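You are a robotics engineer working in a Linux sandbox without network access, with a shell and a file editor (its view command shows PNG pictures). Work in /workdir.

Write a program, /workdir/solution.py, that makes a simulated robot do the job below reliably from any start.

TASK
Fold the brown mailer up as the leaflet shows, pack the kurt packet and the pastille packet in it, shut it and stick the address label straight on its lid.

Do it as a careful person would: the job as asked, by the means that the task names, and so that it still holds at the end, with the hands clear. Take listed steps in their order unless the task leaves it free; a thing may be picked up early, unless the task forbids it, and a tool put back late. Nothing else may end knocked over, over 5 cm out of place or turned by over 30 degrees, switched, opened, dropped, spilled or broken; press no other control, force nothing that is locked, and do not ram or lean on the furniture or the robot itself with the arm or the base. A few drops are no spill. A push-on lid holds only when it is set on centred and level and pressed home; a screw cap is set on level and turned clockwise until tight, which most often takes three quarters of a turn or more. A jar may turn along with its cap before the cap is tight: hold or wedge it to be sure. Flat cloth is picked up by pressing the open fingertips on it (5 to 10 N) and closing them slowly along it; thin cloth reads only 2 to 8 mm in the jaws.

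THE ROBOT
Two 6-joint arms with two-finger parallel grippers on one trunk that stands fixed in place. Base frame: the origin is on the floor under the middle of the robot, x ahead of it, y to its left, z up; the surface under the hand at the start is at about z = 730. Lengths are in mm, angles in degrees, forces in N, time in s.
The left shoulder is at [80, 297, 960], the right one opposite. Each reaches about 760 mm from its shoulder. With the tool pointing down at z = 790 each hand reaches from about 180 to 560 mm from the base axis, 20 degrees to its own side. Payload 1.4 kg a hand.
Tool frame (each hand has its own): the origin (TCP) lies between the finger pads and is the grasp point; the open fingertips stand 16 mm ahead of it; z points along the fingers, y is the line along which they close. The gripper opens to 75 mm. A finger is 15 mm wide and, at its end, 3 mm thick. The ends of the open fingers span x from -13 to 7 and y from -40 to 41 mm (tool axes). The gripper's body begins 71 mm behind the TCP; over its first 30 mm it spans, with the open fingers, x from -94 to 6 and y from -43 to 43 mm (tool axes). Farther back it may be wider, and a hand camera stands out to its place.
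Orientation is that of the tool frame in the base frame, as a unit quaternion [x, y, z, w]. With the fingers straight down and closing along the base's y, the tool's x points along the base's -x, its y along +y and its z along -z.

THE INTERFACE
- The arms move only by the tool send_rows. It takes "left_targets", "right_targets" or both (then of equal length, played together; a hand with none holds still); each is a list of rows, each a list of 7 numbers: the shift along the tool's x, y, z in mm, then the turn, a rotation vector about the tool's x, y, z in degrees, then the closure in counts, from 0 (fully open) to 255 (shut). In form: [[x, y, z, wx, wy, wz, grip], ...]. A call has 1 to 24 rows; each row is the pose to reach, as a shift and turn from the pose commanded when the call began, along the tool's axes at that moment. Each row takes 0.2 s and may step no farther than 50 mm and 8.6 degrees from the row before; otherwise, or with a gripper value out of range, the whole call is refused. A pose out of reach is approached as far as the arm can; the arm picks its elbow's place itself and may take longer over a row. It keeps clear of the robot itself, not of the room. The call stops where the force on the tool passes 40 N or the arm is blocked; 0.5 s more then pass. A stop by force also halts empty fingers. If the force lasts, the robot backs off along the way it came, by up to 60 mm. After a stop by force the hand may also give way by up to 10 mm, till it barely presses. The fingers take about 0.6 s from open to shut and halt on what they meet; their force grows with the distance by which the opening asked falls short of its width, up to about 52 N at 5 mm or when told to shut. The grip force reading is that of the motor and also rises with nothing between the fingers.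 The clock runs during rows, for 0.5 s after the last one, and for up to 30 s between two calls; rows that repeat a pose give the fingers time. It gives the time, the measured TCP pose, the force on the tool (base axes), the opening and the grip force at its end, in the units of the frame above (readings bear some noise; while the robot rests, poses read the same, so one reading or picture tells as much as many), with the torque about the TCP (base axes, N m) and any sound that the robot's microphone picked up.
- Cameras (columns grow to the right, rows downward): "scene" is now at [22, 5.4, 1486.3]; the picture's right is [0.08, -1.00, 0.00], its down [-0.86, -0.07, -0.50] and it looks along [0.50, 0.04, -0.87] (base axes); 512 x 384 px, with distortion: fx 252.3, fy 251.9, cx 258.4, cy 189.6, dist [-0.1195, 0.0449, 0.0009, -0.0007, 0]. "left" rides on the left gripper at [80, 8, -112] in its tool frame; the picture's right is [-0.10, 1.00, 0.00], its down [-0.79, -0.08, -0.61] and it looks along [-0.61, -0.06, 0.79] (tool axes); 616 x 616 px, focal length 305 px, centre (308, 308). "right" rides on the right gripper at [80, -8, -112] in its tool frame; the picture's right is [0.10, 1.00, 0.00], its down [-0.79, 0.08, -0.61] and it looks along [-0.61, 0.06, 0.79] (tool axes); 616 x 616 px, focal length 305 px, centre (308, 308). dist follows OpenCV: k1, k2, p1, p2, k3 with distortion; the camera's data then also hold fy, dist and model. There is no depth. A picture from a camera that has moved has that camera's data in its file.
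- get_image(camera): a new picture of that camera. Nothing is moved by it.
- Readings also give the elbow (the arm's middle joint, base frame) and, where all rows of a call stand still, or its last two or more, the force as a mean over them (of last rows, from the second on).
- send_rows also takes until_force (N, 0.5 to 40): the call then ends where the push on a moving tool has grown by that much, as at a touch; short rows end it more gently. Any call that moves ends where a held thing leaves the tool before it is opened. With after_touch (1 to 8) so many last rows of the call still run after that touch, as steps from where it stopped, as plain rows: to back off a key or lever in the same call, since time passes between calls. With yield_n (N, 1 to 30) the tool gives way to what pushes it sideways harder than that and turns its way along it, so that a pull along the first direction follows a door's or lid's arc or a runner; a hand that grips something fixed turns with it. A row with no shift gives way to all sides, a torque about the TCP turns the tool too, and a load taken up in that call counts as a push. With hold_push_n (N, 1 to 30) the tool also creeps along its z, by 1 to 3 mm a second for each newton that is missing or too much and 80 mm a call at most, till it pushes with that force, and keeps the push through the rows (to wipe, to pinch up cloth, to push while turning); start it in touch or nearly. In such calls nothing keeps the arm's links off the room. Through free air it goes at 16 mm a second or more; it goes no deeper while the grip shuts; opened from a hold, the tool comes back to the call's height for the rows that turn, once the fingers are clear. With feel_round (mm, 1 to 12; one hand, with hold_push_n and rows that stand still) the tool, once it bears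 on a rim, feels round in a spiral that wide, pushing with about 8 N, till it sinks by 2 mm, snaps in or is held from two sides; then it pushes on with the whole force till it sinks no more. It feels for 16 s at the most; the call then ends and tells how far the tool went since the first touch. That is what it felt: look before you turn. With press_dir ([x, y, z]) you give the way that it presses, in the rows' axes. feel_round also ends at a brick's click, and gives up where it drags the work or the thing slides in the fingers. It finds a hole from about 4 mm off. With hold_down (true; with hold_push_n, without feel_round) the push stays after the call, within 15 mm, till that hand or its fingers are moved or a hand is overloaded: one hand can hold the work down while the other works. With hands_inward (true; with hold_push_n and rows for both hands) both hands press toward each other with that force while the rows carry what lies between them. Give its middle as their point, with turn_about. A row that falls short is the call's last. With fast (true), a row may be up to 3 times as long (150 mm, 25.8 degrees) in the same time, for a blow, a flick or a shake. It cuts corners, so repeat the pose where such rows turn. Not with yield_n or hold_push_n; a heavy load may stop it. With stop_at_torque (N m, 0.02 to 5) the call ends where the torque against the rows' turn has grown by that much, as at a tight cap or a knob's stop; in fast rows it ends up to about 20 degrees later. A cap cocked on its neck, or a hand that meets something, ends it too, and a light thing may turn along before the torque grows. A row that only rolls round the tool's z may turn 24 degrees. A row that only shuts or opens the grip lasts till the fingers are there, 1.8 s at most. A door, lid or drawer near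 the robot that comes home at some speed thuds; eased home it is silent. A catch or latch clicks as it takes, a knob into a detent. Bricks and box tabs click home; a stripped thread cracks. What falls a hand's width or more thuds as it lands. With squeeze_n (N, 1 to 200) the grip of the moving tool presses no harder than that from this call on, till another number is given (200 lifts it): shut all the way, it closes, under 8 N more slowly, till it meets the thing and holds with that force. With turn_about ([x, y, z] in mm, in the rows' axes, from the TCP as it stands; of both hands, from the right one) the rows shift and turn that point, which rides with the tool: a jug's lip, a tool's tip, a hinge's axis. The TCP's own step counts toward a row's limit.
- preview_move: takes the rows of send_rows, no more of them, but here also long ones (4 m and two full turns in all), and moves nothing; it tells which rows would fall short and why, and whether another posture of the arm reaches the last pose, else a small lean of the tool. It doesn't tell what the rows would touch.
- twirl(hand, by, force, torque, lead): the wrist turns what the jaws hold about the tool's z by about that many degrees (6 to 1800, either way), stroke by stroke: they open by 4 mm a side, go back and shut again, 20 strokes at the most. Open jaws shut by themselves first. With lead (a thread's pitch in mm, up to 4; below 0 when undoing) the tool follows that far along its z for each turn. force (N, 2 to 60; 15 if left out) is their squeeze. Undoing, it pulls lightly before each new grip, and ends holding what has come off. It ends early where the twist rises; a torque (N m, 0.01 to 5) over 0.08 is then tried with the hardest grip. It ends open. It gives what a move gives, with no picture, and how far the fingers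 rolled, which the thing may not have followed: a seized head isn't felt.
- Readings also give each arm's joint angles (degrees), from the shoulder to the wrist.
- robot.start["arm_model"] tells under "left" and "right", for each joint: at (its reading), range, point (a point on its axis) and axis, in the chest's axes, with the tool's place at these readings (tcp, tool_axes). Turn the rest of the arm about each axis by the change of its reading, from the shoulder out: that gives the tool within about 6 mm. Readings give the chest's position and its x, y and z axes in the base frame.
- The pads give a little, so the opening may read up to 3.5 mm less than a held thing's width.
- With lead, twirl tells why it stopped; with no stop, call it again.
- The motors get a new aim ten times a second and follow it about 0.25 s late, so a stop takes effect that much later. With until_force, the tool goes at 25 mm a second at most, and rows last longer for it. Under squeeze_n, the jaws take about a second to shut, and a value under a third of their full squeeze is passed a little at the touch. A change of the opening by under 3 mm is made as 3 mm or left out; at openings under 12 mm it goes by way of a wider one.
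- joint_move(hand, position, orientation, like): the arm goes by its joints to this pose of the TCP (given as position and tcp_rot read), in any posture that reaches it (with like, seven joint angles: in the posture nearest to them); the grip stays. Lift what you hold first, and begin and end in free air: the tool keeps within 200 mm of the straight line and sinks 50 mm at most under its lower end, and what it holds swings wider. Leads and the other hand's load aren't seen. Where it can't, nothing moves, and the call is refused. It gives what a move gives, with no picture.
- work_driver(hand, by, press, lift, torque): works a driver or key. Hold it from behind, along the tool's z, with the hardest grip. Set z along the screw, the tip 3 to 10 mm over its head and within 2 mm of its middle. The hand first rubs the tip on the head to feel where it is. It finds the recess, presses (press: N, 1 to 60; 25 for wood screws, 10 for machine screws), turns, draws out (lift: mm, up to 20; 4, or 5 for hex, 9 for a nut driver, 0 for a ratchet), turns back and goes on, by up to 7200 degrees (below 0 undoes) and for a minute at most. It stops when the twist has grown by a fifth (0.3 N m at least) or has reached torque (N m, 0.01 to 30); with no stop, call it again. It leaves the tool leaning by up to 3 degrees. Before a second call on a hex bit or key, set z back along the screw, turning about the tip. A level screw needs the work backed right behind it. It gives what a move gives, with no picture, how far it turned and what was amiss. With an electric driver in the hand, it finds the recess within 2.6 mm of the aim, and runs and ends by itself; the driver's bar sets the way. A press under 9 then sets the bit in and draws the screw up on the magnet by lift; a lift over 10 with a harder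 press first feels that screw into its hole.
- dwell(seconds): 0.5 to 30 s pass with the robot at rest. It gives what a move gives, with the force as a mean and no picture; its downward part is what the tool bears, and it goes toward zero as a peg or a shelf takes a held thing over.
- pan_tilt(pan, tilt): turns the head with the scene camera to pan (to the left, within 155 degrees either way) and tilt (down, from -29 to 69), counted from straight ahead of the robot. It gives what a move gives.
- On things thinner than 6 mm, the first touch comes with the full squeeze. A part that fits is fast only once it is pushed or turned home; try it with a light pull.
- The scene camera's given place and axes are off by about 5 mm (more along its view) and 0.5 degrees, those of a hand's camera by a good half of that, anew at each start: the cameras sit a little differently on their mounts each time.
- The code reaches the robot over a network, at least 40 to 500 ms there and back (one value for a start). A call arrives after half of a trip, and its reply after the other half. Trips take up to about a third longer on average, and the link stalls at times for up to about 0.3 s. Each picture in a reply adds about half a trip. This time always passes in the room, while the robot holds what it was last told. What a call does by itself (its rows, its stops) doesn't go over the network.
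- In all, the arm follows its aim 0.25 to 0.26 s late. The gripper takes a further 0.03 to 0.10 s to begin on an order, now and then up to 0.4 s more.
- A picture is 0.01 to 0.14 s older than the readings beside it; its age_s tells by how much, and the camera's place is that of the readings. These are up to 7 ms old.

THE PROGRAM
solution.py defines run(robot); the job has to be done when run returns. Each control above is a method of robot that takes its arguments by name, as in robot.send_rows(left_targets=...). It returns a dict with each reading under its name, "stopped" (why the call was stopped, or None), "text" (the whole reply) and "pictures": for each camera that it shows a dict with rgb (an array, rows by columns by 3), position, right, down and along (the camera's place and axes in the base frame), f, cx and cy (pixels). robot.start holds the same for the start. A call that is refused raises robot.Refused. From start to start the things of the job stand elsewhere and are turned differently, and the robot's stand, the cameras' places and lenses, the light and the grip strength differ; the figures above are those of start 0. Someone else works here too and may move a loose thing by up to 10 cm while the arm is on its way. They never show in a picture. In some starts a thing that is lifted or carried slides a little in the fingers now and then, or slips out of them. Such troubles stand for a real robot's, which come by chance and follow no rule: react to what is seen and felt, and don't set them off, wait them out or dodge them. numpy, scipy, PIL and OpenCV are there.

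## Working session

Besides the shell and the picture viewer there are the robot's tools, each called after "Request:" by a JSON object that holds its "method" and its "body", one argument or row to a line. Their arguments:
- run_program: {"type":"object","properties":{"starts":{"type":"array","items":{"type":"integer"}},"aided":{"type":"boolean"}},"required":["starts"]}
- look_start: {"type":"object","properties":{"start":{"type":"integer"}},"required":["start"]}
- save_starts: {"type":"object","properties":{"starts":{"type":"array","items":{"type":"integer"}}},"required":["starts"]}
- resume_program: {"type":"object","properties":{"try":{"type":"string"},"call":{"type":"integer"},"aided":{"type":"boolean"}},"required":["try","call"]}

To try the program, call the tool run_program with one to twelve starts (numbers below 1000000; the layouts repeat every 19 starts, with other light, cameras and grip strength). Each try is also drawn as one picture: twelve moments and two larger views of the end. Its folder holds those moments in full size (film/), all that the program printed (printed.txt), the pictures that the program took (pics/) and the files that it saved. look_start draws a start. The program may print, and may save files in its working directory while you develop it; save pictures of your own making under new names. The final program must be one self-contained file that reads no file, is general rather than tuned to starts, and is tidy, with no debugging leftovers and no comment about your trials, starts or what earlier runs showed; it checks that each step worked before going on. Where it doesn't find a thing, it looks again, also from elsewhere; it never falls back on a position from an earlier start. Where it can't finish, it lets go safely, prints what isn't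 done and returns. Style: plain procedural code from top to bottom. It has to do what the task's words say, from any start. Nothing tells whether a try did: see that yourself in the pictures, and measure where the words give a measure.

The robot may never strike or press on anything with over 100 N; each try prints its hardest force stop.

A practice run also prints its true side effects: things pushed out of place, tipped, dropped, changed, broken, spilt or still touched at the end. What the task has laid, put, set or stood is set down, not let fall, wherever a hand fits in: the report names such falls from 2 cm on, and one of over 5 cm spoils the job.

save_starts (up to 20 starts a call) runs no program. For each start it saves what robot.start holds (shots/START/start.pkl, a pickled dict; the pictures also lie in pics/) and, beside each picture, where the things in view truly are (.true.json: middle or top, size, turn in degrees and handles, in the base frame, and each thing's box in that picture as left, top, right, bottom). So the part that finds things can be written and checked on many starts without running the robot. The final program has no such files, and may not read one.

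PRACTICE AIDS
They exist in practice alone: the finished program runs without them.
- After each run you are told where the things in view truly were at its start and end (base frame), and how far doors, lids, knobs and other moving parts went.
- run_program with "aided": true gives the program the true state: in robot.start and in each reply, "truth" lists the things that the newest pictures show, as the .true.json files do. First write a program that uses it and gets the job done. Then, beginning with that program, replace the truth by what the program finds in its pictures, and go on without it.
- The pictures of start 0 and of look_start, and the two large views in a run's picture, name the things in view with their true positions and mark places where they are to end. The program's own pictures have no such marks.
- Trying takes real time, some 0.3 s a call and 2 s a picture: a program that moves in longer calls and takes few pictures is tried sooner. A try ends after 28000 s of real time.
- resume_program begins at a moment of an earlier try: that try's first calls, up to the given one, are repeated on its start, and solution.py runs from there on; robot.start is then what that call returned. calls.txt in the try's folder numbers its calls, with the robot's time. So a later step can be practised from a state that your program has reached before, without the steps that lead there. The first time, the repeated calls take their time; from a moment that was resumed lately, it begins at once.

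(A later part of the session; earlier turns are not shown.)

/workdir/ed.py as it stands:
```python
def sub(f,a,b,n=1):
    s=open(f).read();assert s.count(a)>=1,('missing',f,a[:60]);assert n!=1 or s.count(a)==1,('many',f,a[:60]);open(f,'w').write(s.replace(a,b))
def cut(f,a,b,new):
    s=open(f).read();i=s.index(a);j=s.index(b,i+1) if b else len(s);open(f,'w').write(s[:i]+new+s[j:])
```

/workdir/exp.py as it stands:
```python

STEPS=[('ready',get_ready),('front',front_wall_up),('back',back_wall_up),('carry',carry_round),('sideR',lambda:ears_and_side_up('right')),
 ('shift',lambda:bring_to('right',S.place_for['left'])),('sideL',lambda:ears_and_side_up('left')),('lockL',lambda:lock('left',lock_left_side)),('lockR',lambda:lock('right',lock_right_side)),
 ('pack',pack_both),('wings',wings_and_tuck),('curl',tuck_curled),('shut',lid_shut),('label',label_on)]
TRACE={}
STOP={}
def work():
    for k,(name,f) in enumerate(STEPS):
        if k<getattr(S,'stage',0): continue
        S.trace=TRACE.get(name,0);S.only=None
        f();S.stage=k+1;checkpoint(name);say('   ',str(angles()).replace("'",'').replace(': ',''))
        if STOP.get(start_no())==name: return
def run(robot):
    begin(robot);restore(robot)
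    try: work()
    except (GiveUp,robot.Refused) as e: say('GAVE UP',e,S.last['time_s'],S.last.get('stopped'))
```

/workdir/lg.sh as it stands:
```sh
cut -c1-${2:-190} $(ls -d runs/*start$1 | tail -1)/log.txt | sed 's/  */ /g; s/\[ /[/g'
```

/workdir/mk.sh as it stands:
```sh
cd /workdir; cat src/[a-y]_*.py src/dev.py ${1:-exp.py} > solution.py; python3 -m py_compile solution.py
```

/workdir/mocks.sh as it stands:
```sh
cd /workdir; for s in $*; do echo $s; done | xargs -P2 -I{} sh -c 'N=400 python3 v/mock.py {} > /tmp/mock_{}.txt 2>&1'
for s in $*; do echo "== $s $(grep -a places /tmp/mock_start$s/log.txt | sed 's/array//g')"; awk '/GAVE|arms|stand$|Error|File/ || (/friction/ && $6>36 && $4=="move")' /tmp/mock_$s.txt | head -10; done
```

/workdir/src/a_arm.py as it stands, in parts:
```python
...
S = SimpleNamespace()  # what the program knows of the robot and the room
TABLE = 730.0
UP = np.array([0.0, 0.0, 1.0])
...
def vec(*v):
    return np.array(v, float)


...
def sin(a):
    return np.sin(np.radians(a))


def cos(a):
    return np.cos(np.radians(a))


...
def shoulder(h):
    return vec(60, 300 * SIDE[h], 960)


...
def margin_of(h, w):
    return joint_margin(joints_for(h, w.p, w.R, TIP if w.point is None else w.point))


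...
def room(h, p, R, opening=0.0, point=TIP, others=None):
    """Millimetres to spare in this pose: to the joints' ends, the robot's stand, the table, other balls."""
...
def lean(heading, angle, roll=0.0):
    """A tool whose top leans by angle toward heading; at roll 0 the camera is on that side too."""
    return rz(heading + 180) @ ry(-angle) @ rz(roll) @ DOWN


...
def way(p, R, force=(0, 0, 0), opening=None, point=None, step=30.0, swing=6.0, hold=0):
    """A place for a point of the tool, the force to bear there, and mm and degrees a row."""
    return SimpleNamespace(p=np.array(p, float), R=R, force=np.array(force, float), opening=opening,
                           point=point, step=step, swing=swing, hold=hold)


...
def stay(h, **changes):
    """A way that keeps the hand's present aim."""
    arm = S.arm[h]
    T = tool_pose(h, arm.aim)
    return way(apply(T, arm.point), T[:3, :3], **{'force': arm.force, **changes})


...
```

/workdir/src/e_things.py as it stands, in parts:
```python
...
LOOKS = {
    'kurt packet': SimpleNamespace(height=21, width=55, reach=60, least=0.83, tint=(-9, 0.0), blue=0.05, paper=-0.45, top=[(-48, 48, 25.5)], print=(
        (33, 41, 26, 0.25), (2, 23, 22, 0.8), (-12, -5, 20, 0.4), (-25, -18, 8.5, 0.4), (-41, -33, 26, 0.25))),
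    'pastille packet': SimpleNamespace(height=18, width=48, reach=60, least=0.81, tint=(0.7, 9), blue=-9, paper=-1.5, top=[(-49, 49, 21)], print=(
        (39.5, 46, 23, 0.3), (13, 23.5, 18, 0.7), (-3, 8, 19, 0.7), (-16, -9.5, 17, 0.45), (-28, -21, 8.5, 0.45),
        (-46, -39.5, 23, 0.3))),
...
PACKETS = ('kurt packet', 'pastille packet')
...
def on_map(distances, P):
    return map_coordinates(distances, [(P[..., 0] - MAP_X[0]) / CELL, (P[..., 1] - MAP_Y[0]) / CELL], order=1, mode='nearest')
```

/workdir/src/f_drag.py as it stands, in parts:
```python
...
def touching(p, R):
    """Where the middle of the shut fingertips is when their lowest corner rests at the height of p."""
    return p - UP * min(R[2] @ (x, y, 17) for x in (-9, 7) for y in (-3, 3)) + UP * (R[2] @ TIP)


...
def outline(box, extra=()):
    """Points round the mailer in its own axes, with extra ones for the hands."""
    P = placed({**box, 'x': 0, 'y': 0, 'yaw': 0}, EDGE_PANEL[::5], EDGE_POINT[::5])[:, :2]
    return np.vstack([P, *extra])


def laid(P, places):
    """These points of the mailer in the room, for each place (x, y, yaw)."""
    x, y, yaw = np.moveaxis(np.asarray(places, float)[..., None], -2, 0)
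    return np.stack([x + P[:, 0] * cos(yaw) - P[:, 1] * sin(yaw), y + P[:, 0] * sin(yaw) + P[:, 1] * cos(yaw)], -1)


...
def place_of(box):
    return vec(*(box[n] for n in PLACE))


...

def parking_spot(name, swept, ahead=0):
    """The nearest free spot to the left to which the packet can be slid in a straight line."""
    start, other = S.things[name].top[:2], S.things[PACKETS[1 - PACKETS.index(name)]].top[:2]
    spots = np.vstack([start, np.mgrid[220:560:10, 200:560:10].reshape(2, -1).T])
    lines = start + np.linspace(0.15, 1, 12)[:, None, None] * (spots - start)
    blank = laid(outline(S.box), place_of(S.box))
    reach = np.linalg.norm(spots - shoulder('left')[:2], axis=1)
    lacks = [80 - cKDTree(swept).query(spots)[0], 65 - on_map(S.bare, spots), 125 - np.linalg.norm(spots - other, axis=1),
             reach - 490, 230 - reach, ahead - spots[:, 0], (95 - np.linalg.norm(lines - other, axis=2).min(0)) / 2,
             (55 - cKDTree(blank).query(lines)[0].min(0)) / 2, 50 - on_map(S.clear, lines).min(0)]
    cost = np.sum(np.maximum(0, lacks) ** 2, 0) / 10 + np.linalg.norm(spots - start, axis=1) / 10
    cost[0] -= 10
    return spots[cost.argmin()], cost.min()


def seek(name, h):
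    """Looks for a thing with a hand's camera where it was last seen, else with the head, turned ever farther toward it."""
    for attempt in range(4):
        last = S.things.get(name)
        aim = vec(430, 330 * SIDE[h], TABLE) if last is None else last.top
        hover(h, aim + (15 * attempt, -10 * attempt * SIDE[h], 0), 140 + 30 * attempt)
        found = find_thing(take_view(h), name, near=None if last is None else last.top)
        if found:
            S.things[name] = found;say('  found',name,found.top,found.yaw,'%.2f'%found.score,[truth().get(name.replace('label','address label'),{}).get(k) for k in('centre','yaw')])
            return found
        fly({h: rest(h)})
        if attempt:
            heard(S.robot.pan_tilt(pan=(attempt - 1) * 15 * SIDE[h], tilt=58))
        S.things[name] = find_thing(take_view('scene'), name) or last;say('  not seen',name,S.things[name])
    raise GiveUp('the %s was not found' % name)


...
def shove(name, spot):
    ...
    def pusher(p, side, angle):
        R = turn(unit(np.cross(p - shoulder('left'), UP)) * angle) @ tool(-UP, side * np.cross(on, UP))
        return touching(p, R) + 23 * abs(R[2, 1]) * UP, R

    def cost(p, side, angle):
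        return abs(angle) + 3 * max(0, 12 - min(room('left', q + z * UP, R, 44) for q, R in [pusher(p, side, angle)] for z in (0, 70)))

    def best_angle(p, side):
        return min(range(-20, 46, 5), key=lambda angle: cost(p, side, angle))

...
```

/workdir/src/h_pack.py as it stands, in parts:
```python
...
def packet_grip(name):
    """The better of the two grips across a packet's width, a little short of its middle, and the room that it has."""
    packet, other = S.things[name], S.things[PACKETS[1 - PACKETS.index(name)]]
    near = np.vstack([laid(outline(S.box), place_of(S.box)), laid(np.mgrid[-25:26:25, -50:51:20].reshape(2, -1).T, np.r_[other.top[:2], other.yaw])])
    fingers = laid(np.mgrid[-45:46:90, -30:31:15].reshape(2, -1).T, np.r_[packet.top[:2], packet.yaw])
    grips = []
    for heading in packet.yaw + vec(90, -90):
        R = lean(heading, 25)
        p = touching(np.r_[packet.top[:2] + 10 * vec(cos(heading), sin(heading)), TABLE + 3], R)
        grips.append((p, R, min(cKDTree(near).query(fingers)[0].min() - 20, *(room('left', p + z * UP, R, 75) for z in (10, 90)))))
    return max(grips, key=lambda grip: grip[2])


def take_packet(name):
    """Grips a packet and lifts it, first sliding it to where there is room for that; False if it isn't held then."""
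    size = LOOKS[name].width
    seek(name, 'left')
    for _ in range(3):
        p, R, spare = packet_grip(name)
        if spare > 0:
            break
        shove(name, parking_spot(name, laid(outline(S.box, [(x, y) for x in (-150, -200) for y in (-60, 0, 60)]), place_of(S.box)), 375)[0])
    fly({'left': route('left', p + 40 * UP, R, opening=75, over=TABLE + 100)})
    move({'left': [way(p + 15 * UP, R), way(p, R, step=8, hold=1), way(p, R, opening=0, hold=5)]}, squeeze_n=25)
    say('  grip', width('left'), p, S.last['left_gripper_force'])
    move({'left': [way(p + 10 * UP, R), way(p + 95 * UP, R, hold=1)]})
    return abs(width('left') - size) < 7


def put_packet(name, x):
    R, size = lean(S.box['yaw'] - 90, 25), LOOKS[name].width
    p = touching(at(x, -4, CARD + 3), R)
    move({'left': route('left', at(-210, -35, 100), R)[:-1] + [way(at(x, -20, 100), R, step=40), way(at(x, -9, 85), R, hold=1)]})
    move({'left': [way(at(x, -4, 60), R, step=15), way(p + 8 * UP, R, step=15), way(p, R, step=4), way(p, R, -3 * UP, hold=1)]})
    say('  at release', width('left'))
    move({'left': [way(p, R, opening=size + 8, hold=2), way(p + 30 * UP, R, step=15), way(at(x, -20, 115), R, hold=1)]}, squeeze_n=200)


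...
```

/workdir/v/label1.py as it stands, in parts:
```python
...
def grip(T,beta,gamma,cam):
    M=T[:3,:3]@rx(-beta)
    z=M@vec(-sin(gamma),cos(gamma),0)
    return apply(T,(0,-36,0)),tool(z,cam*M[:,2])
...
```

View /tmp/m.jpg

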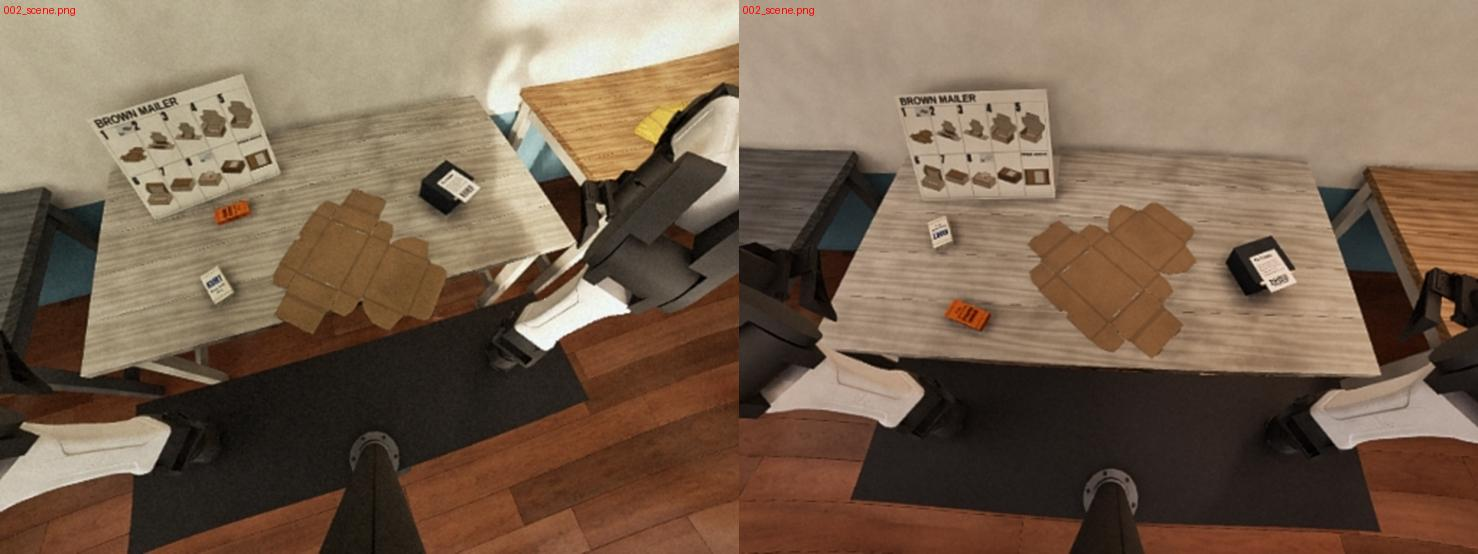

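```bash
cd /workdir; python3 - <<'E'
from ed import *
f='src/f_drag.py'
cut(f,'def parking_spot','def seek','''def parking_spot(name, swept, must=False):
    """The nearest free spot to the left to which the packet can be pushed in a straight line, and how bad that spot is."""
    start, other = S.things[name].top[:2], S.things[PACKETS[1 - PACKETS.index(name)]].top[:2]
    spots = np.vstack([start, np.mgrid[220:560:10, 200:560:10].reshape(2, -1).T])
    lines = start + np.linspace(0.15, 1, 12)[:, None, None] * (spots - start)
    blank = laid(outline(S.box), place_of(S.box))
    reach, length = (np.linalg.norm(spots - p, axis=1) for p in (shoulder('left')[:2], start))
    on = (spots - start) / (length[:, None] + 1e-6)
    behind = start - 77 * on
    lacks = [80 - cKDTree(swept).query(spots)[0], 65 - on_map(S.bare, spots), 125 - np.linalg.norm(spots - other, axis=1),
             reach - 500, (95 - np.linalg.norm(lines - other, axis=2).min(0)) / 2,
             (55 - cKDTree(blank).query(lines)[0].min(0)) / 2, 50 - on_map(S.clear, lines).min(0),
             np.minimum(350 - spots[:, 0], 490 - spots[:, 1]) * (length > 0), 270 - reach,
             np.minimum(205 + 45 * on[:, 0].clip(0) - behind[:, 0], 470 - behind[:, 1]) * (length > 0), (45 - length) * must]
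    cost = np.sum(np.maximum(0, lacks) ** 2, 0) / 10 + length / 10 + 25 * (length > 0)
    return spots[cost.argmin()], cost.min()


''')
sub(f,"range(-20, 46, 5)","range(-20, 61, 5)")
f='src/h_pack.py'
sub(f,"place_of(S.box)), 375)[0])","place_of(S.box)), True)[0])")
E
sh mk.sh; sh mocks.sh 0 1 2 3 4 5 6 7 8 9 10 11 12 13 14 15 16 17 18 | grep -v "^=="; for s in 0 1 2 3 4 5 6 7 8 9 10 11 12 13 14 15 16 17 18; do echo $s $(grep -a -E "^park|done ready" /tmp/mock_start$s/log.txt | sed 's/park//;s/packet//;s/GRAZE ---- done ready.*/|/;s/ 7[45][18]\.//;s/\.//g'); done
```

```text
  GRAZE friction t26 move left 3383 [-25.  78.  13.  72.  90.   8.] shove
  GRAZE friction t39 move left 97 [  2.  73.  25.  72.  91. -38.] shove
  GRAZE friction t481 move right 79 [-25.  62.  27.  81.  60.  35.] take_label
  GRAZE friction t335 move right 60 [ 51.  75.  31.  68. 115.  47.] drop_tabs
0 kurt [549 519] [520 500] |
1 pastille [486 340] [510 410] kurt [306 308] [350 410] |
2 pastille [389 219] [350 390] kurt [258 208] [250 490] |
3 kurt [394 370] [370 410] |
4 kurt [417 338] [380 510] pastille [569 345] [250 490] | pastille [250 490] [250 540] pastille [250 540] [270 500] pastille [270 500] [250 540]
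5 kurt [376 366] [350 450] pastille [571 498] [260 550] |
6 kurt [380 340] [350 400] pastille [507 196] [550 350] |
7 pastille [338 219] [460 410] |
8 pastille [546 114] [550 310] kurt [418 138] [350 380] |
9 kurt [446 298] [440 410] pastille [685 240] [550 350] |
10 kurt [402 444] [370 510] pastille [514 293] [540 450] |
11 pastille [469 277] [550 350] kurt [328 293] [350 400] |
12 pastille [348 385] [460 440] |
13 kurt [415 165] [550 350] |
14 kurt [355 296] [350 400] pastille [527 162] [530 380] |
15 kurt [325 248] [500 400] |
16 kurt [562 293] [550 350] pastille [414 303] [440 410] |
17 kurt [273 404] [270 490] pastille [418 266] [420 390] |
18 kurt [291 396] [350 460] pastille [337 253] [470 500] |
```

```bash
cd /workdir; python3 - <<'E'
from ed import *
f='src/f_drag.py'
sub(f,"""             reach - 500, (95""","""             (reach - 490) * (length > 0), (95""")
sub(f,"490 - spots[:, 1]) * (length > 0), 270 - reach,","530 - spots[:, 1]) * (length > 0), (270 - reach) * (length > 0),")
sub(f,"""        return abs(angle) + 3 * max(0, 12 - min(room('left', q + z * UP, R, 44) for q, R in [pusher(p, side, angle)] for z in (0, 70)))""",
"""        tip, R = pusher(p, side, angle)
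        return abs(angle) + sum(3 * max(0, 12 - room('left', tip + z * UP, R, 44)) + 3 * max(0, 18 - margin_of('left', way(tip + z * UP, R))) for z in (0, 70))""")
f='src/h_pack.py'
cut(f,"    grips = []","def take_packet","""    grips = []
    for heading in packet.yaw + vec(90, -90):
        for angle in (25, 12):
            R = lean(heading, angle)
            p = touching(np.r_[packet.top[:2] + 10 * vec(cos(heading), sin(heading)), TABLE + 3], R)
            grips.append((p, R, min(15, cKDTree(near).query(fingers)[0].min() - 20, *(room('left', p + z * UP, R, 75) for z in (10, 90)))))
    return max(grips, key=lambda grip: grip[2])


""")
sub(f,'''"""The better of the two grips across''','''"""The best grip across''')
sub(f,"R, size = lean(S.box['yaw'] - 90, 25), LOOKS[name].width","R, size = lean(S.box['yaw'] - 90, np.degrees(np.arccos(-stay('left').R[2, 2]))), LOOKS[name].width")
E
sh mk.sh; sh mocks.sh 0 2 4 5 9 12 17 18 | grep -v "^=="; for s in 0 2 4 5 9 12 17 18; do echo $s $(grep -a -E "^park|done ready" /tmp/mock_start$s/log.txt | sed 's/park//;s/packet//;s/GRAZE ---- done ready.*/|/;s/ 7[45][18]\.//;s/\.//g'); done; grep -n "def calibration_round" -A3 v/*.py | head; ls v
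```

```text
  GRAZE move t41 left shove [ 423.  -63. -121.] -1 row 3 stand
  GRAZE friction t376 move left 38 [  3.  64.  42.  58.  91. -27.] shove
  GRAZE friction t478 move right 79 [-25.  62.  27.  81.  60.  35.] take_label
0 |
2 pastille [389 219] [350 390] kurt [258 208] [260 530] |
4 kurt [417 338] [380 510] pastille [569 345] [230 520] | pastille [230 520] [270 540]
5 kurt [376 366] [350 450] pastille [571 498] [260 550] |
9 kurt [446 298] [440 410] | pastille [685 240] [550 320]
12 pastille [348 385] [460 440] |
17 pastille [418 266] [420 390] |
18 pastille [337 253] [430 410] | kurt [291 396] [350 310]
a.jpg
a.png
acc.py
b.png
ba1.py
ba2.py
ba3.py
ba4.py
ba5.py
ba_190.pkl
ba_191.pkl
ba_196.pkl
ba_197.pkl
ba_198.pkl
ba_199.pkl
ba_203.pkl
ba_204.pkl
ba_205.pkl
ba_207.pkl
c.png
cal1.py
cal16.pkl
cal16.png
cal2.py
cal3.py
cal35.pkl
cal35.png
cal54.pkl
cal54.png
caltest.py
caltest2.py
cam1.py
col.py
d1.py
d2.py
dry.py
f_drag_040.py
flex.py
fr.py
g_fold_040.py
g_fold_innerfirst.py
gripmap.py
h_pack_060.py
h_pack_tuckfirst.py
hand_shape.py
inbox.py
label1.py
lay.png
lay.py
layouts.pkl
lid2.py
lidkin.py
load.py
m.png
mkcal.py
mock.py
o1
o2
p.png
scenes0.png
scenes1.png
scenes2.png
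src_062
src_063
survey21.pkl
survey22.pkl
survey24.pkl
survey26.pkl
survey27.pkl
survey28.pkl
survey29.pkl
survey37.pkl
t.jpg
t1.py
t2.py
t3.py
t4.py
t5.py
t6.py
t7.py
t8.py
th5.py
th6.py
th7.py
th8.py
th9.py
tips.png
tips.py
tips2.py
tuck3.py
tuck4.py
```

```bash
cd /workdir; sed -i "s/^STOP={.*/STOP={211:'ready'}/" exp.py; sh mk.sh
```

```text
(no output)
```

Request:
{"method": "run_program", "body": {
  "starts": [211],
  "aided": true
}}

```text
start 211: the program ran to its end; ended at 167 s after 108 calls; force stops 1, the hardest at 40 N; side effects: none; picture: runs/064_start211/film.png
truly, at the start (base frame, mm): brown mailer middle [423.0, -63.0, 731.0], turned -121.0 degrees; kurt packet middle [258.0, 208.0, 740.0], turned -116.0 degrees; brown mailer inside top [427.0, -65.0, 733.0], turned -121.0 degrees; pastille packet middle [389.0, 219.0, 739.0], turned 174.0 degrees; address label middle [325.0, -392.0, 805.0], turned -61.0 degrees; brown mailer left front ear middle [407.0, 92.0, 731.0], turned to -0.0 degrees (shut 90.0, open 0.0); brown mailer right wall top middle [338.0, -204.0, 731.0], turned to 0.0 degrees (shut 90.0, open 0.0); brown mailer right outer wall middle [356.0, -174.0, 731.0], turned to 0.0 degrees (shut 90.0, open 0.0); brown mailer right inner wall middle [320.0, -233.0, 731.0], turned to 0.0 degrees (shut 90.0, open 0.0); brown mailer front wall middle [342.0, -14.0, 731.0], turned to 0.0 degrees (shut 90.0, open 0.0); brown mailer right back ear middle [440.0, -217.0, 731.0], turned to 0.0 degrees (shut 90.0, open 0.0); brown mailer right front ear middle [279.0, -120.0, 731.0], turned to -0.0 degrees (shut 90.0, open 0.0); label feeder middle [354.0, -376.0, 767.0], turned -61.0 degrees; brown mailer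 left outer wall middle [490.0, 48.0, 731.0], turned to 0.0 degrees (shut 90.0, open 0.0); brown mailer left wall top middle [508.0, 78.0, 731.0], turned to 0.0 degrees (shut 90.0, open 0.0); brown mailer back wall middle [505.0, -112.0, 731.0], turned to -0.0 degrees (shut 90.0, open 0.0)
truly, at the end (base frame, mm): brown mailer middle [421.0, -27.0, 732.0], turned -5.0 degrees; kurt packet middle [276.0, 527.0, 740.0], turned -106.0 degrees; brown mailer inside top [421.0, -23.0, 733.0], turned -5.0 degrees; pastille packet middle [371.0, 375.0, 739.0], turned 148.0 degrees; address label middle [325.0, -392.0, 805.0], turned -61.0 degrees; label feeder middle [354.0, -376.0, 767.0], turned -61.0 degrees
truly, parts that move: brown mailer left front ear turns from 90 (shut) to 0 (open) degrees: -0 at the start, -0 to 0.5 on the way, 0.5 at the end; brown mailer right wall top turns from 90 (shut) to 0 (open) degrees: 0 at the start, 0 to 0.1 on the way, 0 at the end; brown mailer right outer wall turns from 90 (shut) to 0 (open) degrees: 0 at the start, 0 to 0 on the way, 0 at the end; brown mailer right inner wall turns from 90 (shut) to 0 (open) degrees: 0 at the start, 0 to 0.1 on the way, 0 at the end; brown mailer front wall turns from 90 (shut) to 0 (open) degrees: 0 at the start, 0 to 0.3 on the way, 0.3 at the end; brown mailer right back ear turns from 90 (shut) to 0 (open) degrees: 0 at the start, 0 to 0.3 on the way, 0.2 at the end; brown mailer right front ear turns from 90 (shut) to 0 (open) degrees: -0 at the start, -0 to 0.3 on the way, 0.2 at the end; brown mailer left outer wall turns from 90 (shut) to 0 (open) degrees: 0 at the start, 0 to 0.1 on the way, 0.1 at the end
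```

```bash
cd /workdir; sh lg.sh 211; cat runs/*start211/trace.txt | cut -c1-150
```

```text
 calibrated [15] [0.5 1.7 5.1]
 calibrated [16] [0.5 1.9 4.9]
places [410. -27.5 -4. ] {'right': array([430., 50., -90.]), 'left': array([430., -35., -90.])}
 found pastille packet [386. 221. 748.] 173.0 0.94 [[389.0, 219.0, 739.0], 174.0]
park pastille packet [386. 221. 748.] [350. 380.]
 found pastille packet [365. 379. 748.] 148.0 0.92 [[371.0, 375.0, 739.0], 148.0]
 found kurt packet [256. 210. 751.] -115.0 0.91 [[258.0, 208.0, 740.0], -116.0]
park kurt packet [256. 210. 751.] [260. 530.]
 found kurt packet [266. 532. 751.] -105.0 0.91 [[276.0, 527.0, 740.0], -106.0]
stroke to [347. -58.8 -98.1]
 LOOK 1 t84 share 0.98 x 354(355) y -47(-49) yaw -102(-102)
 TEXT 91.8 ['stopped in row 18 (right hand): the force on the tool passed its limit at 40 N (the readings are from after the stop); the commanded pose is now the measured one']
stroke to [310.3 -46.2 -34.2]
 LOOK 2 t97 share 0.96 x 320(322) y -34(-37) yaw -72(-72)
stroke to [345.2 -48.8 -17.7]
 LOOK 3 t108 share 0.99 x 353(354) y -10(-12) yaw -42(-41)
stroke to [376.5 -18.3 -6.6]
 LOOK 4 t118 share 0.99 x 379(380) y -16(-18) yaw -23(-23)
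stroke to [388.9 -18. -4.1]
 LOOK 5 t128 share 0.99 x 416(418) y -25(-27) yaw -9(-9)
stroke to [402.5 -27.2 -2.1]
 LOOK 6 t136 share 0.99 x 419(421) y -24(-27) yaw -5(-5)
 calibrated [16, 18] [0.7 2.5 4.8]
 calibrated [16, 18] [0.7 2.5 5. ]
gauge [420.1 -24.8 -4.8] [421. -27. -5.]
CHECKPOINT ready 166.8
 {}
5.8 calibration_round L -142,-93,175 o3,-2,5 f1,-12,-4 w75 R 158,93,174 o-5,-2,4 f5,-7,-3 w75 box 423,-63,731,-121,0 
8.3 calibration_round L -100,-89,118 o1,-2,-2 f0,8,-1 w75 R 138,58,121 o-2,1,1 f-4,6,-1 w75 box 423,-63,731,-121,0 
10.7 calibration_round L -143,-41,131 o-3,0,1 f2,-8,0 w75 R 119,112,131 o2,-1,1 f4,-10,-1 w75 box 423,-63,731,-121,0 
13.9 calibration_round L -128,-23,122 o0,-1,2 f0,-14,-2 w75 R 95,112,121 o0,1,1 f8,-6,-1 w75 box 423,-63,731,-121,0 
16.1 calibration_round L -202,-28,128 o-7,0,-2 f-6,12,0 w75 R 135,172,133 o5,3,3 f3,-7,-1 w75 box 423,-63,731,-121,0 
18.2 calibration_round L -129,-95,117 o3,-1,-3 f2,11,0 w75 R 160,81,119 o0,0,-1 f-4,6,1 w75 box 423,-63,731,-121,0 
20.6 calibration_round L -135,-50,145 o0,0,-5 f-1,11,0 w75 R 123,106,150 o1,1,0 f-1,0,-4 w75 box 423,-63,731,-121,0 
23.8 overview L -361,-514,255 o0,-2,0 f7,0,-4 w75 R 515,9,251 o1,-4,-4 f-3,-5,-5 w75 box 423,-63,731,-121,0 
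41.9 hover L -229,-157,124 o4,1,6 f3,-9,0 w75 box 423,-63,731,-121,0 
46.2 shove L -161,-133,49 o3,-13,-3 f1,0,1 w44 box 423,-63,731,-121,0 
50.9 shove L -308,-241,74 o-4,13,7 f0,-2,-1 w44 box 423,-63,731,-121,0 
53.9 hover L -357,-278,119 o-1,-1,1 f7,-6,-2 w75 box 423,-63,731,-121,0 
57.8 hover L -147,-264,122 o6,1,1 f-1,8,-1 w75 box 423,-63,731,-121,0 
62.9 shove L -86,-264,51 o0,-17,-9 f-3,0,3 w44 box 423,-63,731,-121,0 
69.7 shove L -389,-418,70 o-11,1,3 f0,-2,-2 w44 box 423,-63,731,-121,0 
72.0 hover L -444,-443,122 o0,-2,1 f9,0,-1 w75 box 423,-63,731,-121,0 
77.1 drag L -117,-9,23 o5,-7,-2 f1,1,2 w0 R 99,75,26 o1,-3,1 f-1,1,2 w0 box 423,-63,731,-121,0 
83.5 drag L -98,-57,110 o1,8,10 f-1,2,-3 w0 R 92,77,110 o0,6,9 f1,1,-3 w0 box 355,-49,731,-102,0 
84.5 look L -98,-57,110 o1,8,10 f0,2,-2 w0 R 92,77,110 o0,6,9 f0,-1,-2 w0 box 355,-49,731,-102,0 
87.7 drag L -83,68,22 o-1,-10,-3 f0,2,3 w0 R 98,-25,24 o0,-4,-1 f0,1,2 w0 box 355,-49,731,-102,0 
91.8 drag STOP L -106,10,5 o0,0,0 f1,1,-1 w0 R 98,37,3 o0,0,0 f-1,5,-2 w0 box 322,-37,731,-72,0 
94.3 recover L -124,16,135 o6,1,5 f0,-1,-4 w20 R 119,19,135 o-1,-3,5 f-1,0,-3 w20 box 322,-37,732,-72,0 
96.9 look L -128,13,134 o2,-2,4 f-2,-6,-1 w20 R 118,23,135 o-1,2,5 f2,1,0 w20 box 322,-37,732,-72,0 
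99.8 drag L -46,196,23 o-4,-4,-2 f1,1,2 w0 R 55,15,23 o-2,-4,-2 f1,1,3 w0 box 322,-37,732,-72,0 
106.5 drag L -101,161,107 o6,4,6 f-1,1,-3 w0 R 98,97,99 o8,1,-2 f-1,-1,-4 w0 box 354,-12,732,-41,0 
107.5 look L -101,161,107 o6,4,6 f-2,0,-3 w0 R 98,97,100 o8,1,-1 f0,0,-3 w0 box 354,-12,732,-41,0 
110.6 drag L 16,260,23 o-4,-1,-2 f0,1,1 w0 R 14,-6,19 o-3,-6,-6 f1,0,4 w0 box 354,-12,732,-41,0 
117.3 drag L -32,250,110 o4,3,9 f-1,-1,-3 w0 R 85,19,106 o-1,1,4 f-1,0,-3 w0 box 380,-18,731,-23,0 
118.3 look L -32,250,110 o4,2,9 f-1,1,-2 w0 R 85,19,106 o-1,1,5 f-1,1,-3 w0 box 380,-18,731,-23,0 
121.2 drag L 35,220,24 o-5,-1,-1 f0,0,4 w0 R 32,-64,19 o-5,-6,-6 f1,1,3 w0 box 380,-18,731,-23,0 
126.7 drag L 17,219,105 o5,3,4 f0,1,-2 w0 R 73,-60,107 o5,-1,6 f1,0,-2 w0 box 418,-27,732,-9,0 
127.7 look L 17,219,105 o5,3,4 f-1,0,-2 w0 R 73,-60,107 o5,-1,6 f1,1,-2 w0 box 418,-27,732,-9,0 
130.4 drag L 33,223,22 o-5,2,-3 f1,-1,3 w0 R 11,-60,24 o-7,-2,-1 f0,-2,3 w0 box 418,-27,732,-9,0 
135.4 drag L 23,222,108 o6,0,7 f0,1,-2 w0 R 30,-59,110 o8,0,9 f0,1,-3 w0 box 421,-27,732,-5,0 
136.4 look L 23,222,108 o6,0,7 f0,0,-2 w0 R 30,-59,111 o8,0,10 f-1,1,-3 w0 box 421,-27,732,-5,0 
140.3 overview L -299,511,254 o-2,-2,-1 f-2,-5,-4 w0 R -207,-503,258 o1,0,3 f-3,6,-5 w0 box 421,-27,732,-5,0 
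144.6 calibration_round L -5,301,32 o-3,-1,-3 f0,-2,3 w75 R -3,31,34 o-1,-2,-1 f1,0,4 w74 box 421,-27,732,-5,0 
147.0 calibration_round L -1,274,45 o1,1,0 f-7,-4,3 w75 R 17,-132,41 o-1,-5,-4 f2,1,2 w74 box 421,-27,732,-5,0 
149.8 calibration_round L -5,130,48 o-3,-3,-2 f1,3,3 w75 R 19,-137,49 o0,0,-1 f4,1,-1 w74 box 421,-27,732,-5,0 
152.5 calibration_round L 24,182,49 o6,-1,4 f-2,-1,-4 w75 R 27,-47,48 o-1,0,3 f-8,-6,1 w74 box 421,-27,732,-5,0 
155.1 calibration_round L 26,78,47 o-2,-5,2 f-9,5,1 w75 R 39,-107,71 o1,0,1 f4,6,-4 w74 box 421,-27,732,-5,0 
157.9 calibration_round L -14,23,41 o-2,0,-4 f5,-3,0 w75 R -21,-148,52 o0,-1,2 f-7,1,1 w74 box 421,-27,732,-5,0 
160.4 calibration_round L 38,111,70 o0,-2,0 f0,0,5 w75 R 58,-127,61 o-1,0,1 f2,-2,4 w74 box 421,-27,732,-5,0 
163.2 calibration_round L -68,193,51 o4,1,1 f-8,2,0 w75 R -71,-56,51 o0,1,1 f-7,-5,1 w74 box 421,-27,732,-5,0 
166.8 overview L -294,512,252 o3,-1,-3 f-3,-6,-4 w75 R -210,-503,256 o-2,0,1 f-4,7,-5 w74 box 421,-27,732,-5,0 
```

```bash
cd /workdir; sed -i "s/^STOP={.*/STOP={}/" exp.py; sh mk.sh; cp -r src v/src_065
```

```text
(no output)
```

Request:
{"method": "run_program", "body": {
  "starts": [212,213,214,219,220,225,227,209,210,216,218,224],
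  "aided": true
}}

```text
start 212: the program ran to its end; ended at 511 s after 265 calls; force stops 0; side effects: kp box right dust is still touched; kp box left dust is still touched; picture: runs/065_start212/film.png
truly, at the start (base frame, mm): brown mailer middle [503.0, -78.0, 731.0], turned 48.0 degrees; kurt packet middle [394.0, 370.0, 740.0], turned 1.0 degrees; brown mailer inside top [500.0, -76.0, 733.0], turned 48.0 degrees; pastille packet middle [515.0, 479.0, 739.0], turned -69.0 degrees; address label middle [405.0, -359.0, 805.0], turned -104.0 degrees; brown mailer tuck flap middle [297.0, 110.0, 731.0], turned to -0.0 degrees (shut 90.0, open 0.0); label feeder middle [437.0, -367.0, 767.0], turned -104.0 degrees; brown mailer lid middle [364.0, 50.0, 731.0], turned to -0.0 degrees (shut 90.0, open 0.0); brown mailer right lid wing middle [437.0, 132.0, 731.0], turned to 0.0 degrees (shut 90.0, open 0.0); brown mailer left lid wing middle [288.0, -31.0, 731.0], turned to 0.0 degrees (shut 90.0, open 0.0); brown mailer left inner wall middle [369.0, -225.0, 731.0], turned to 0.0 degrees (shut 90.0, open 0.0); brown mailer back wall middle [433.0, -14.0, 731.0], turned to -0.0 degrees (shut 90.0, open 0.0); brown mailer right back ear middle [517.0, 76.0, 731.0], turned to 0.0 degrees (shut 90.0, open 0.0); brown mailer left wall top middle [392.0, -200.0, 731.0], turned to 0.0 degrees (shut 90.0, open 0.0); brown mailer left front ear middle [489.0, -233.0, 731.0], turned to -0.0 degrees (shut 90.0, open 0.0); brown mailer left back ear middle [350.0, -106.0, 731.0], turned to 0.0 degrees (shut 90.0, open 0.0)
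truly, at the end (base frame, mm): brown mailer middle [468.0, 35.0, 731.0], turned -90.0 degrees; kurt packet middle [471.0, 63.0, 743.0], turned -91.0 degrees; brown mailer inside top [472.0, 35.0, 733.0], turned -90.0 degrees; pastille packet middle [468.0, -1.0, 742.0], turned -90.0 degrees; address label middle [405.0, -359.0, 805.0], turned -104.0 degrees; brown mailer left lid wing middle [509.0, 131.0, 858.0], turned to 69.8 degrees (shut 90.0, open 0.0); brown mailer right lid wing middle [510.0, -59.0, 858.0], turned to 71.6 degrees (shut 90.0, open 0.0); brown mailer left wall top middle [467.0, 130.0, 795.0], turned to 86.2 degrees (shut 90.0, open 0.0); brown mailer right wall top middle [469.0, -60.0, 795.0], turned to 84.0 degrees (shut 90.0, open 0.0); brown mailer lid middle [532.0, 36.0, 857.0], turned to 1.0 degrees (shut 90.0, open 0.0); brown mailer tuck flap middle [532.0, 36.0, 947.0], turned to -1.3 degrees (shut 90.0, open 0.0); brown mailer left inner wall middle [467.0, 127.0, 764.0], turned to 93.1 degrees (shut 90.0, open 0.0); brown mailer left outer wall middle [467.0, 134.0, 763.0], turned to 89.6 degrees (shut 90.0, open 0.0); brown mailer right back ear middle [504.0, -60.0, 762.0], turned to 89.6 degrees (shut 90.0, open 0.0); brown mailer right inner wall middle [468.0, -56.0, 764.0], turned to 95.3 degrees (shut 90.0, open 0.0); brown mailer right outer wall middle [469.0, -63.0, 763.0], turned to 89.6 degrees (shut 90.0, open 0.0)
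truly, parts that move: brown mailer tuck flap turns from 90 (shut) to 0 (open) degrees: -0 at the start, -1.3 to 6.6 on the way, -1.3 at the end; brown mailer lid turns from 90 (shut) to 0 (open) degrees: -0 at the start, -1.9 to 25 on the way, 1 at the end; brown mailer right lid wing turns from 90 (shut) to 0 (open) degrees: 0 at the start, 0 to 86.8 on the way, 71.6 at the end; brown mailer left lid wing turns from 90 (shut) to 0 (open) degrees: 0 at the start, -1.9 to 84.5 on the way, 69.8 at the end; brown mailer left inner wall turns from 90 (shut) to 0 (open) degrees: 0 at the start, 0 to 108.7 on the way, 93.1 at the end; brown mailer back wall turns from 90 (shut) to 0 (open) degrees: -0 at the start, -0 to 89.2 on the way, 89.2 at the end; brown mailer right back ear turns from 90 (shut) to 0 (open) degrees: 0 at the start, 0 to 92.3 on the way, 89.6 at the end; brown mailer left wall top turns from 90 (shut) to 0 (open) degrees: 0 at the start, -0.1 to 99.6 on the way, 86.2 at the end

start 213: the program ran to its end; ended at 561 s after 261 calls; force stops 0; side effects: none; picture: runs/065_start213/film.png
truly, at the start (base frame, mm): brown mailer middle [339.0, 92.0, 731.0], turned -81.0 degrees; kurt packet middle [417.0, 338.0, 740.0], turned -174.0 degrees; brown mailer inside top [343.0, 93.0, 733.0], turned -81.0 degrees; pastille packet middle [569.0, 345.0, 739.0], turned -27.0 degrees; address label middle [384.0, -403.0, 805.0], turned -77.0 degrees; brown mailer right front ear middle [265.0, -44.0, 731.0], turned to -0.0 degrees (shut 90.0, open 0.0); brown mailer right outer wall middle [359.0, -36.0, 731.0], turned to 0.0 degrees (shut 90.0, open 0.0); brown mailer right wall top middle [365.0, -70.0, 731.0], turned to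 0.0 degrees (shut 90.0, open 0.0); brown mailer front wall middle [245.0, 78.0, 731.0], turned to 0.0 degrees (shut 90.0, open 0.0); brown mailer right inner wall middle [370.0, -104.0, 731.0], turned to 0.0 degrees (shut 90.0, open 0.0); brown mailer right back ear middle [451.0, -15.0, 731.0], turned to 0.0 degrees (shut 90.0, open 0.0); brown mailer back wall middle [433.0, 107.0, 731.0], turned to -0.0 degrees (shut 90.0, open 0.0); brown mailer left front ear middle [227.0, 200.0, 731.0], turned to -0.0 degrees (shut 90.0, open 0.0); brown mailer left outer wall middle [319.0, 221.0, 731.0], turned to 0.0 degrees (shut 90.0, open 0.0); brown mailer right lid wing middle [545.0, 13.0, 731.0], turned to 0.0 degrees (shut 90.0, open 0.0); brown mailer left wall top middle [313.0, 255.0, 731.0], turned to 0.0 degrees (shut 90.0, open 0.0)
truly, at the end (base frame, mm): brown mailer middle [419.0, -66.0, 731.0], turned -88.0 degrees; kurt packet middle [427.0, 443.0, 740.0], turned -176.0 degrees; brown mailer inside top [423.0, -66.0, 733.0], turned -88.0 degrees; address label middle [384.0, -403.0, 805.0], turned -77.0 degrees; brown mailer left inner wall middle [416.0, 46.0, 803.0], turned to 57.1 degrees (shut 90.0, open 0.0); brown mailer left wall top middle [415.0, 72.0, 783.0], turned to 40.8 degrees (shut 90.0, open 0.0); brown mailer left front ear middle [367.0, 30.0, 770.0], turned to 83.9 degrees (shut 90.0, open 0.0); brown mailer right front ear middle [372.0, -174.0, 769.0], turned to 66.5 degrees (shut 90.0, open 0.0); brown mailer front wall middle [344.0, -69.0, 760.0], turned to 67.9 degrees (shut 90.0, open 0.0); brown mailer left outer wall middle [416.0, 52.0, 756.0], turned to 50.2 degrees (shut 90.0, open 0.0); brown mailer left back ear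 middle [480.0, 33.0, 773.0], turned to 86.1 degrees (shut 90.0, open 0.0); brown mailer right back ear middle [486.0, -161.0, 773.0], turned to 85.4 degrees (shut 90.0, open 0.0); brown mailer right outer wall middle [423.0, -195.0, 739.0], turned to 14.0 degrees (shut 90.0, open 0.0); brown mailer right wall top middle [424.0, -229.0, 748.0], turned to 0.4 degrees (shut 90.0, open 0.0); brown mailer back wall middle [505.0, -64.0, 755.0], turned to 47.4 degrees (shut 90.0, open 0.0); brown mailer right inner wall middle [425.0, -262.0, 756.0], turned to 0.6 degrees (shut 90.0, open 0.0)
truly, parts that move: brown mailer right front ear turns from 90 (shut) to 0 (open) degrees: -0 at the start, -1.1 to 97.5 on the way, 66.5 at the end; brown mailer right outer wall turns from 90 (shut) to 0 (open) degrees: 0 at the start, -0.3 to 41.3 on the way, 14 at the end; brown mailer right wall top turns from 90 (shut) to 0 (open) degrees: 0 at the start, 0 to 1.3 on the way, 0.4 at the end; brown mailer front wall turns from 90 (shut) to 0 (open) degrees: 0 at the start, 0 to 93.7 on the way, 67.9 at the end; brown mailer right inner wall turns from 90 (shut) to 0 (open) degrees: 0 at the start, 0 to 1.4 on the way, 0.6 at the end; brown mailer right back ear turns from 90 (shut) to 0 (open) degrees: 0 at the start, 0 to 101.4 on the way, 85.4 at the end; brown mailer back wall turns from 90 (shut) to 0 (open) degrees: -0 at the start, -0 to 92.1 on the way, 47.4 at the end; brown mailer left front ear turns from 90 (shut) to 0 (open) degrees: -0 at the start, -1.1 to 95.5 on the way, 83.9 at the end

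start 214: the program ran to its end; ended at 369 s after 220 calls; force stops 0; side effects: none; picture: runs/065_start214/film.png
truly, at the start (base frame, mm): brown mailer middle [429.0, 91.0, 731.0], turned -55.0 degrees; kurt packet middle [376.0, 366.0, 740.0], turned 24.0 degrees; brown mailer inside top [432.0, 94.0, 733.0], turned -55.0 degrees; pastille packet middle [571.0, 498.0, 739.0], turned 169.0 degrees; address label middle [495.0, -280.0, 805.0], turned -128.0 degrees; brown mailer left inner wall middle [314.0, 254.0, 731.0], turned to 0.0 degrees (shut 90.0, open 0.0); brown mailer left wall top middle [334.0, 226.0, 731.0], turned to 0.0 degrees (shut 90.0, open 0.0); brown mailer left back ear middle [435.0, 247.0, 731.0], turned to 0.0 degrees (shut 90.0, open 0.0); brown mailer left outer wall middle [354.0, 198.0, 731.0], turned to 0.0 degrees (shut 90.0, open 0.0); brown mailer front wall middle [351.0, 36.0, 731.0], turned to 0.0 degrees (shut 90.0, open 0.0); brown mailer left lid wing middle [521.0, 291.0, 731.0], turned to 0.0 degrees (shut 90.0, open 0.0); brown mailer right front ear middle [423.0, -64.0, 731.0], turned to -0.0 degrees (shut 90.0, open 0.0); brown mailer left front ear middle [280.0, 138.0, 731.0], turned to -0.0 degrees (shut 90.0, open 0.0); brown mailer back wall middle [507.0, 146.0, 731.0], turned to -0.0 degrees (shut 90.0, open 0.0); brown mailer lid middle [584.0, 200.0, 731.0], turned to -0.0 degrees (shut 90.0, open 0.0); brown mailer right outer wall middle [503.0, -15.0, 731.0], turned to 0.0 degrees (shut 90.0, open 0.0)
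truly, at the end (base frame, mm): brown mailer middle [441.0, 10.0, 731.0], turned -89.0 degrees; kurt packet middle [351.0, 445.0, 740.0], turned 50.0 degrees; brown mailer inside top [445.0, 10.0, 733.0], turned -89.0 degrees; pastille packet middle [571.0, 498.0, 739.0], turned 169.0 degrees; address label middle [495.0, -280.0, 805.0], turned -128.0 degrees; brown mailer left back ear middle [531.0, 134.0, 743.0], turned to -1.4 degrees (shut 90.0, open 0.0); brown mailer left lid wing middle [616.0, 122.0, 789.0], turned to 0.3 degrees (shut 90.0, open 0.0); brown mailer front wall middle [357.0, 8.0, 756.0], turned to 51.2 degrees (shut 90.0, open 0.0); brown mailer left front ear middle [379.0, 102.0, 773.0], turned to 93.6 degrees (shut 90.0, open 0.0); brown mailer left outer wall middle [439.0, 140.0, 732.0], turned to 0.2 degrees (shut 90.0, open 0.0); brown mailer left wall top middle [439.0, 174.0, 732.0], turned to 0.0 degrees (shut 90.0, open 0.0); brown mailer back wall middle [534.0, 11.0, 744.0], turned to 24.2 degrees (shut 90.0, open 0.0); brown mailer right front ear middle [381.0, -88.0, 773.0], turned to 85.9 degrees (shut 90.0, open 0.0); brown mailer left inner wall middle [438.0, 209.0, 732.0], turned to 0.0 degrees (shut 90.0, open 0.0); brown mailer right back ear middle [522.0, -87.0, 770.0], turned to 85.1 degrees (shut 90.0, open 0.0); brown mailer right outer wall middle [442.0, -114.0, 751.0], turned to 37.3 degrees (shut 90.0, open 0.0)
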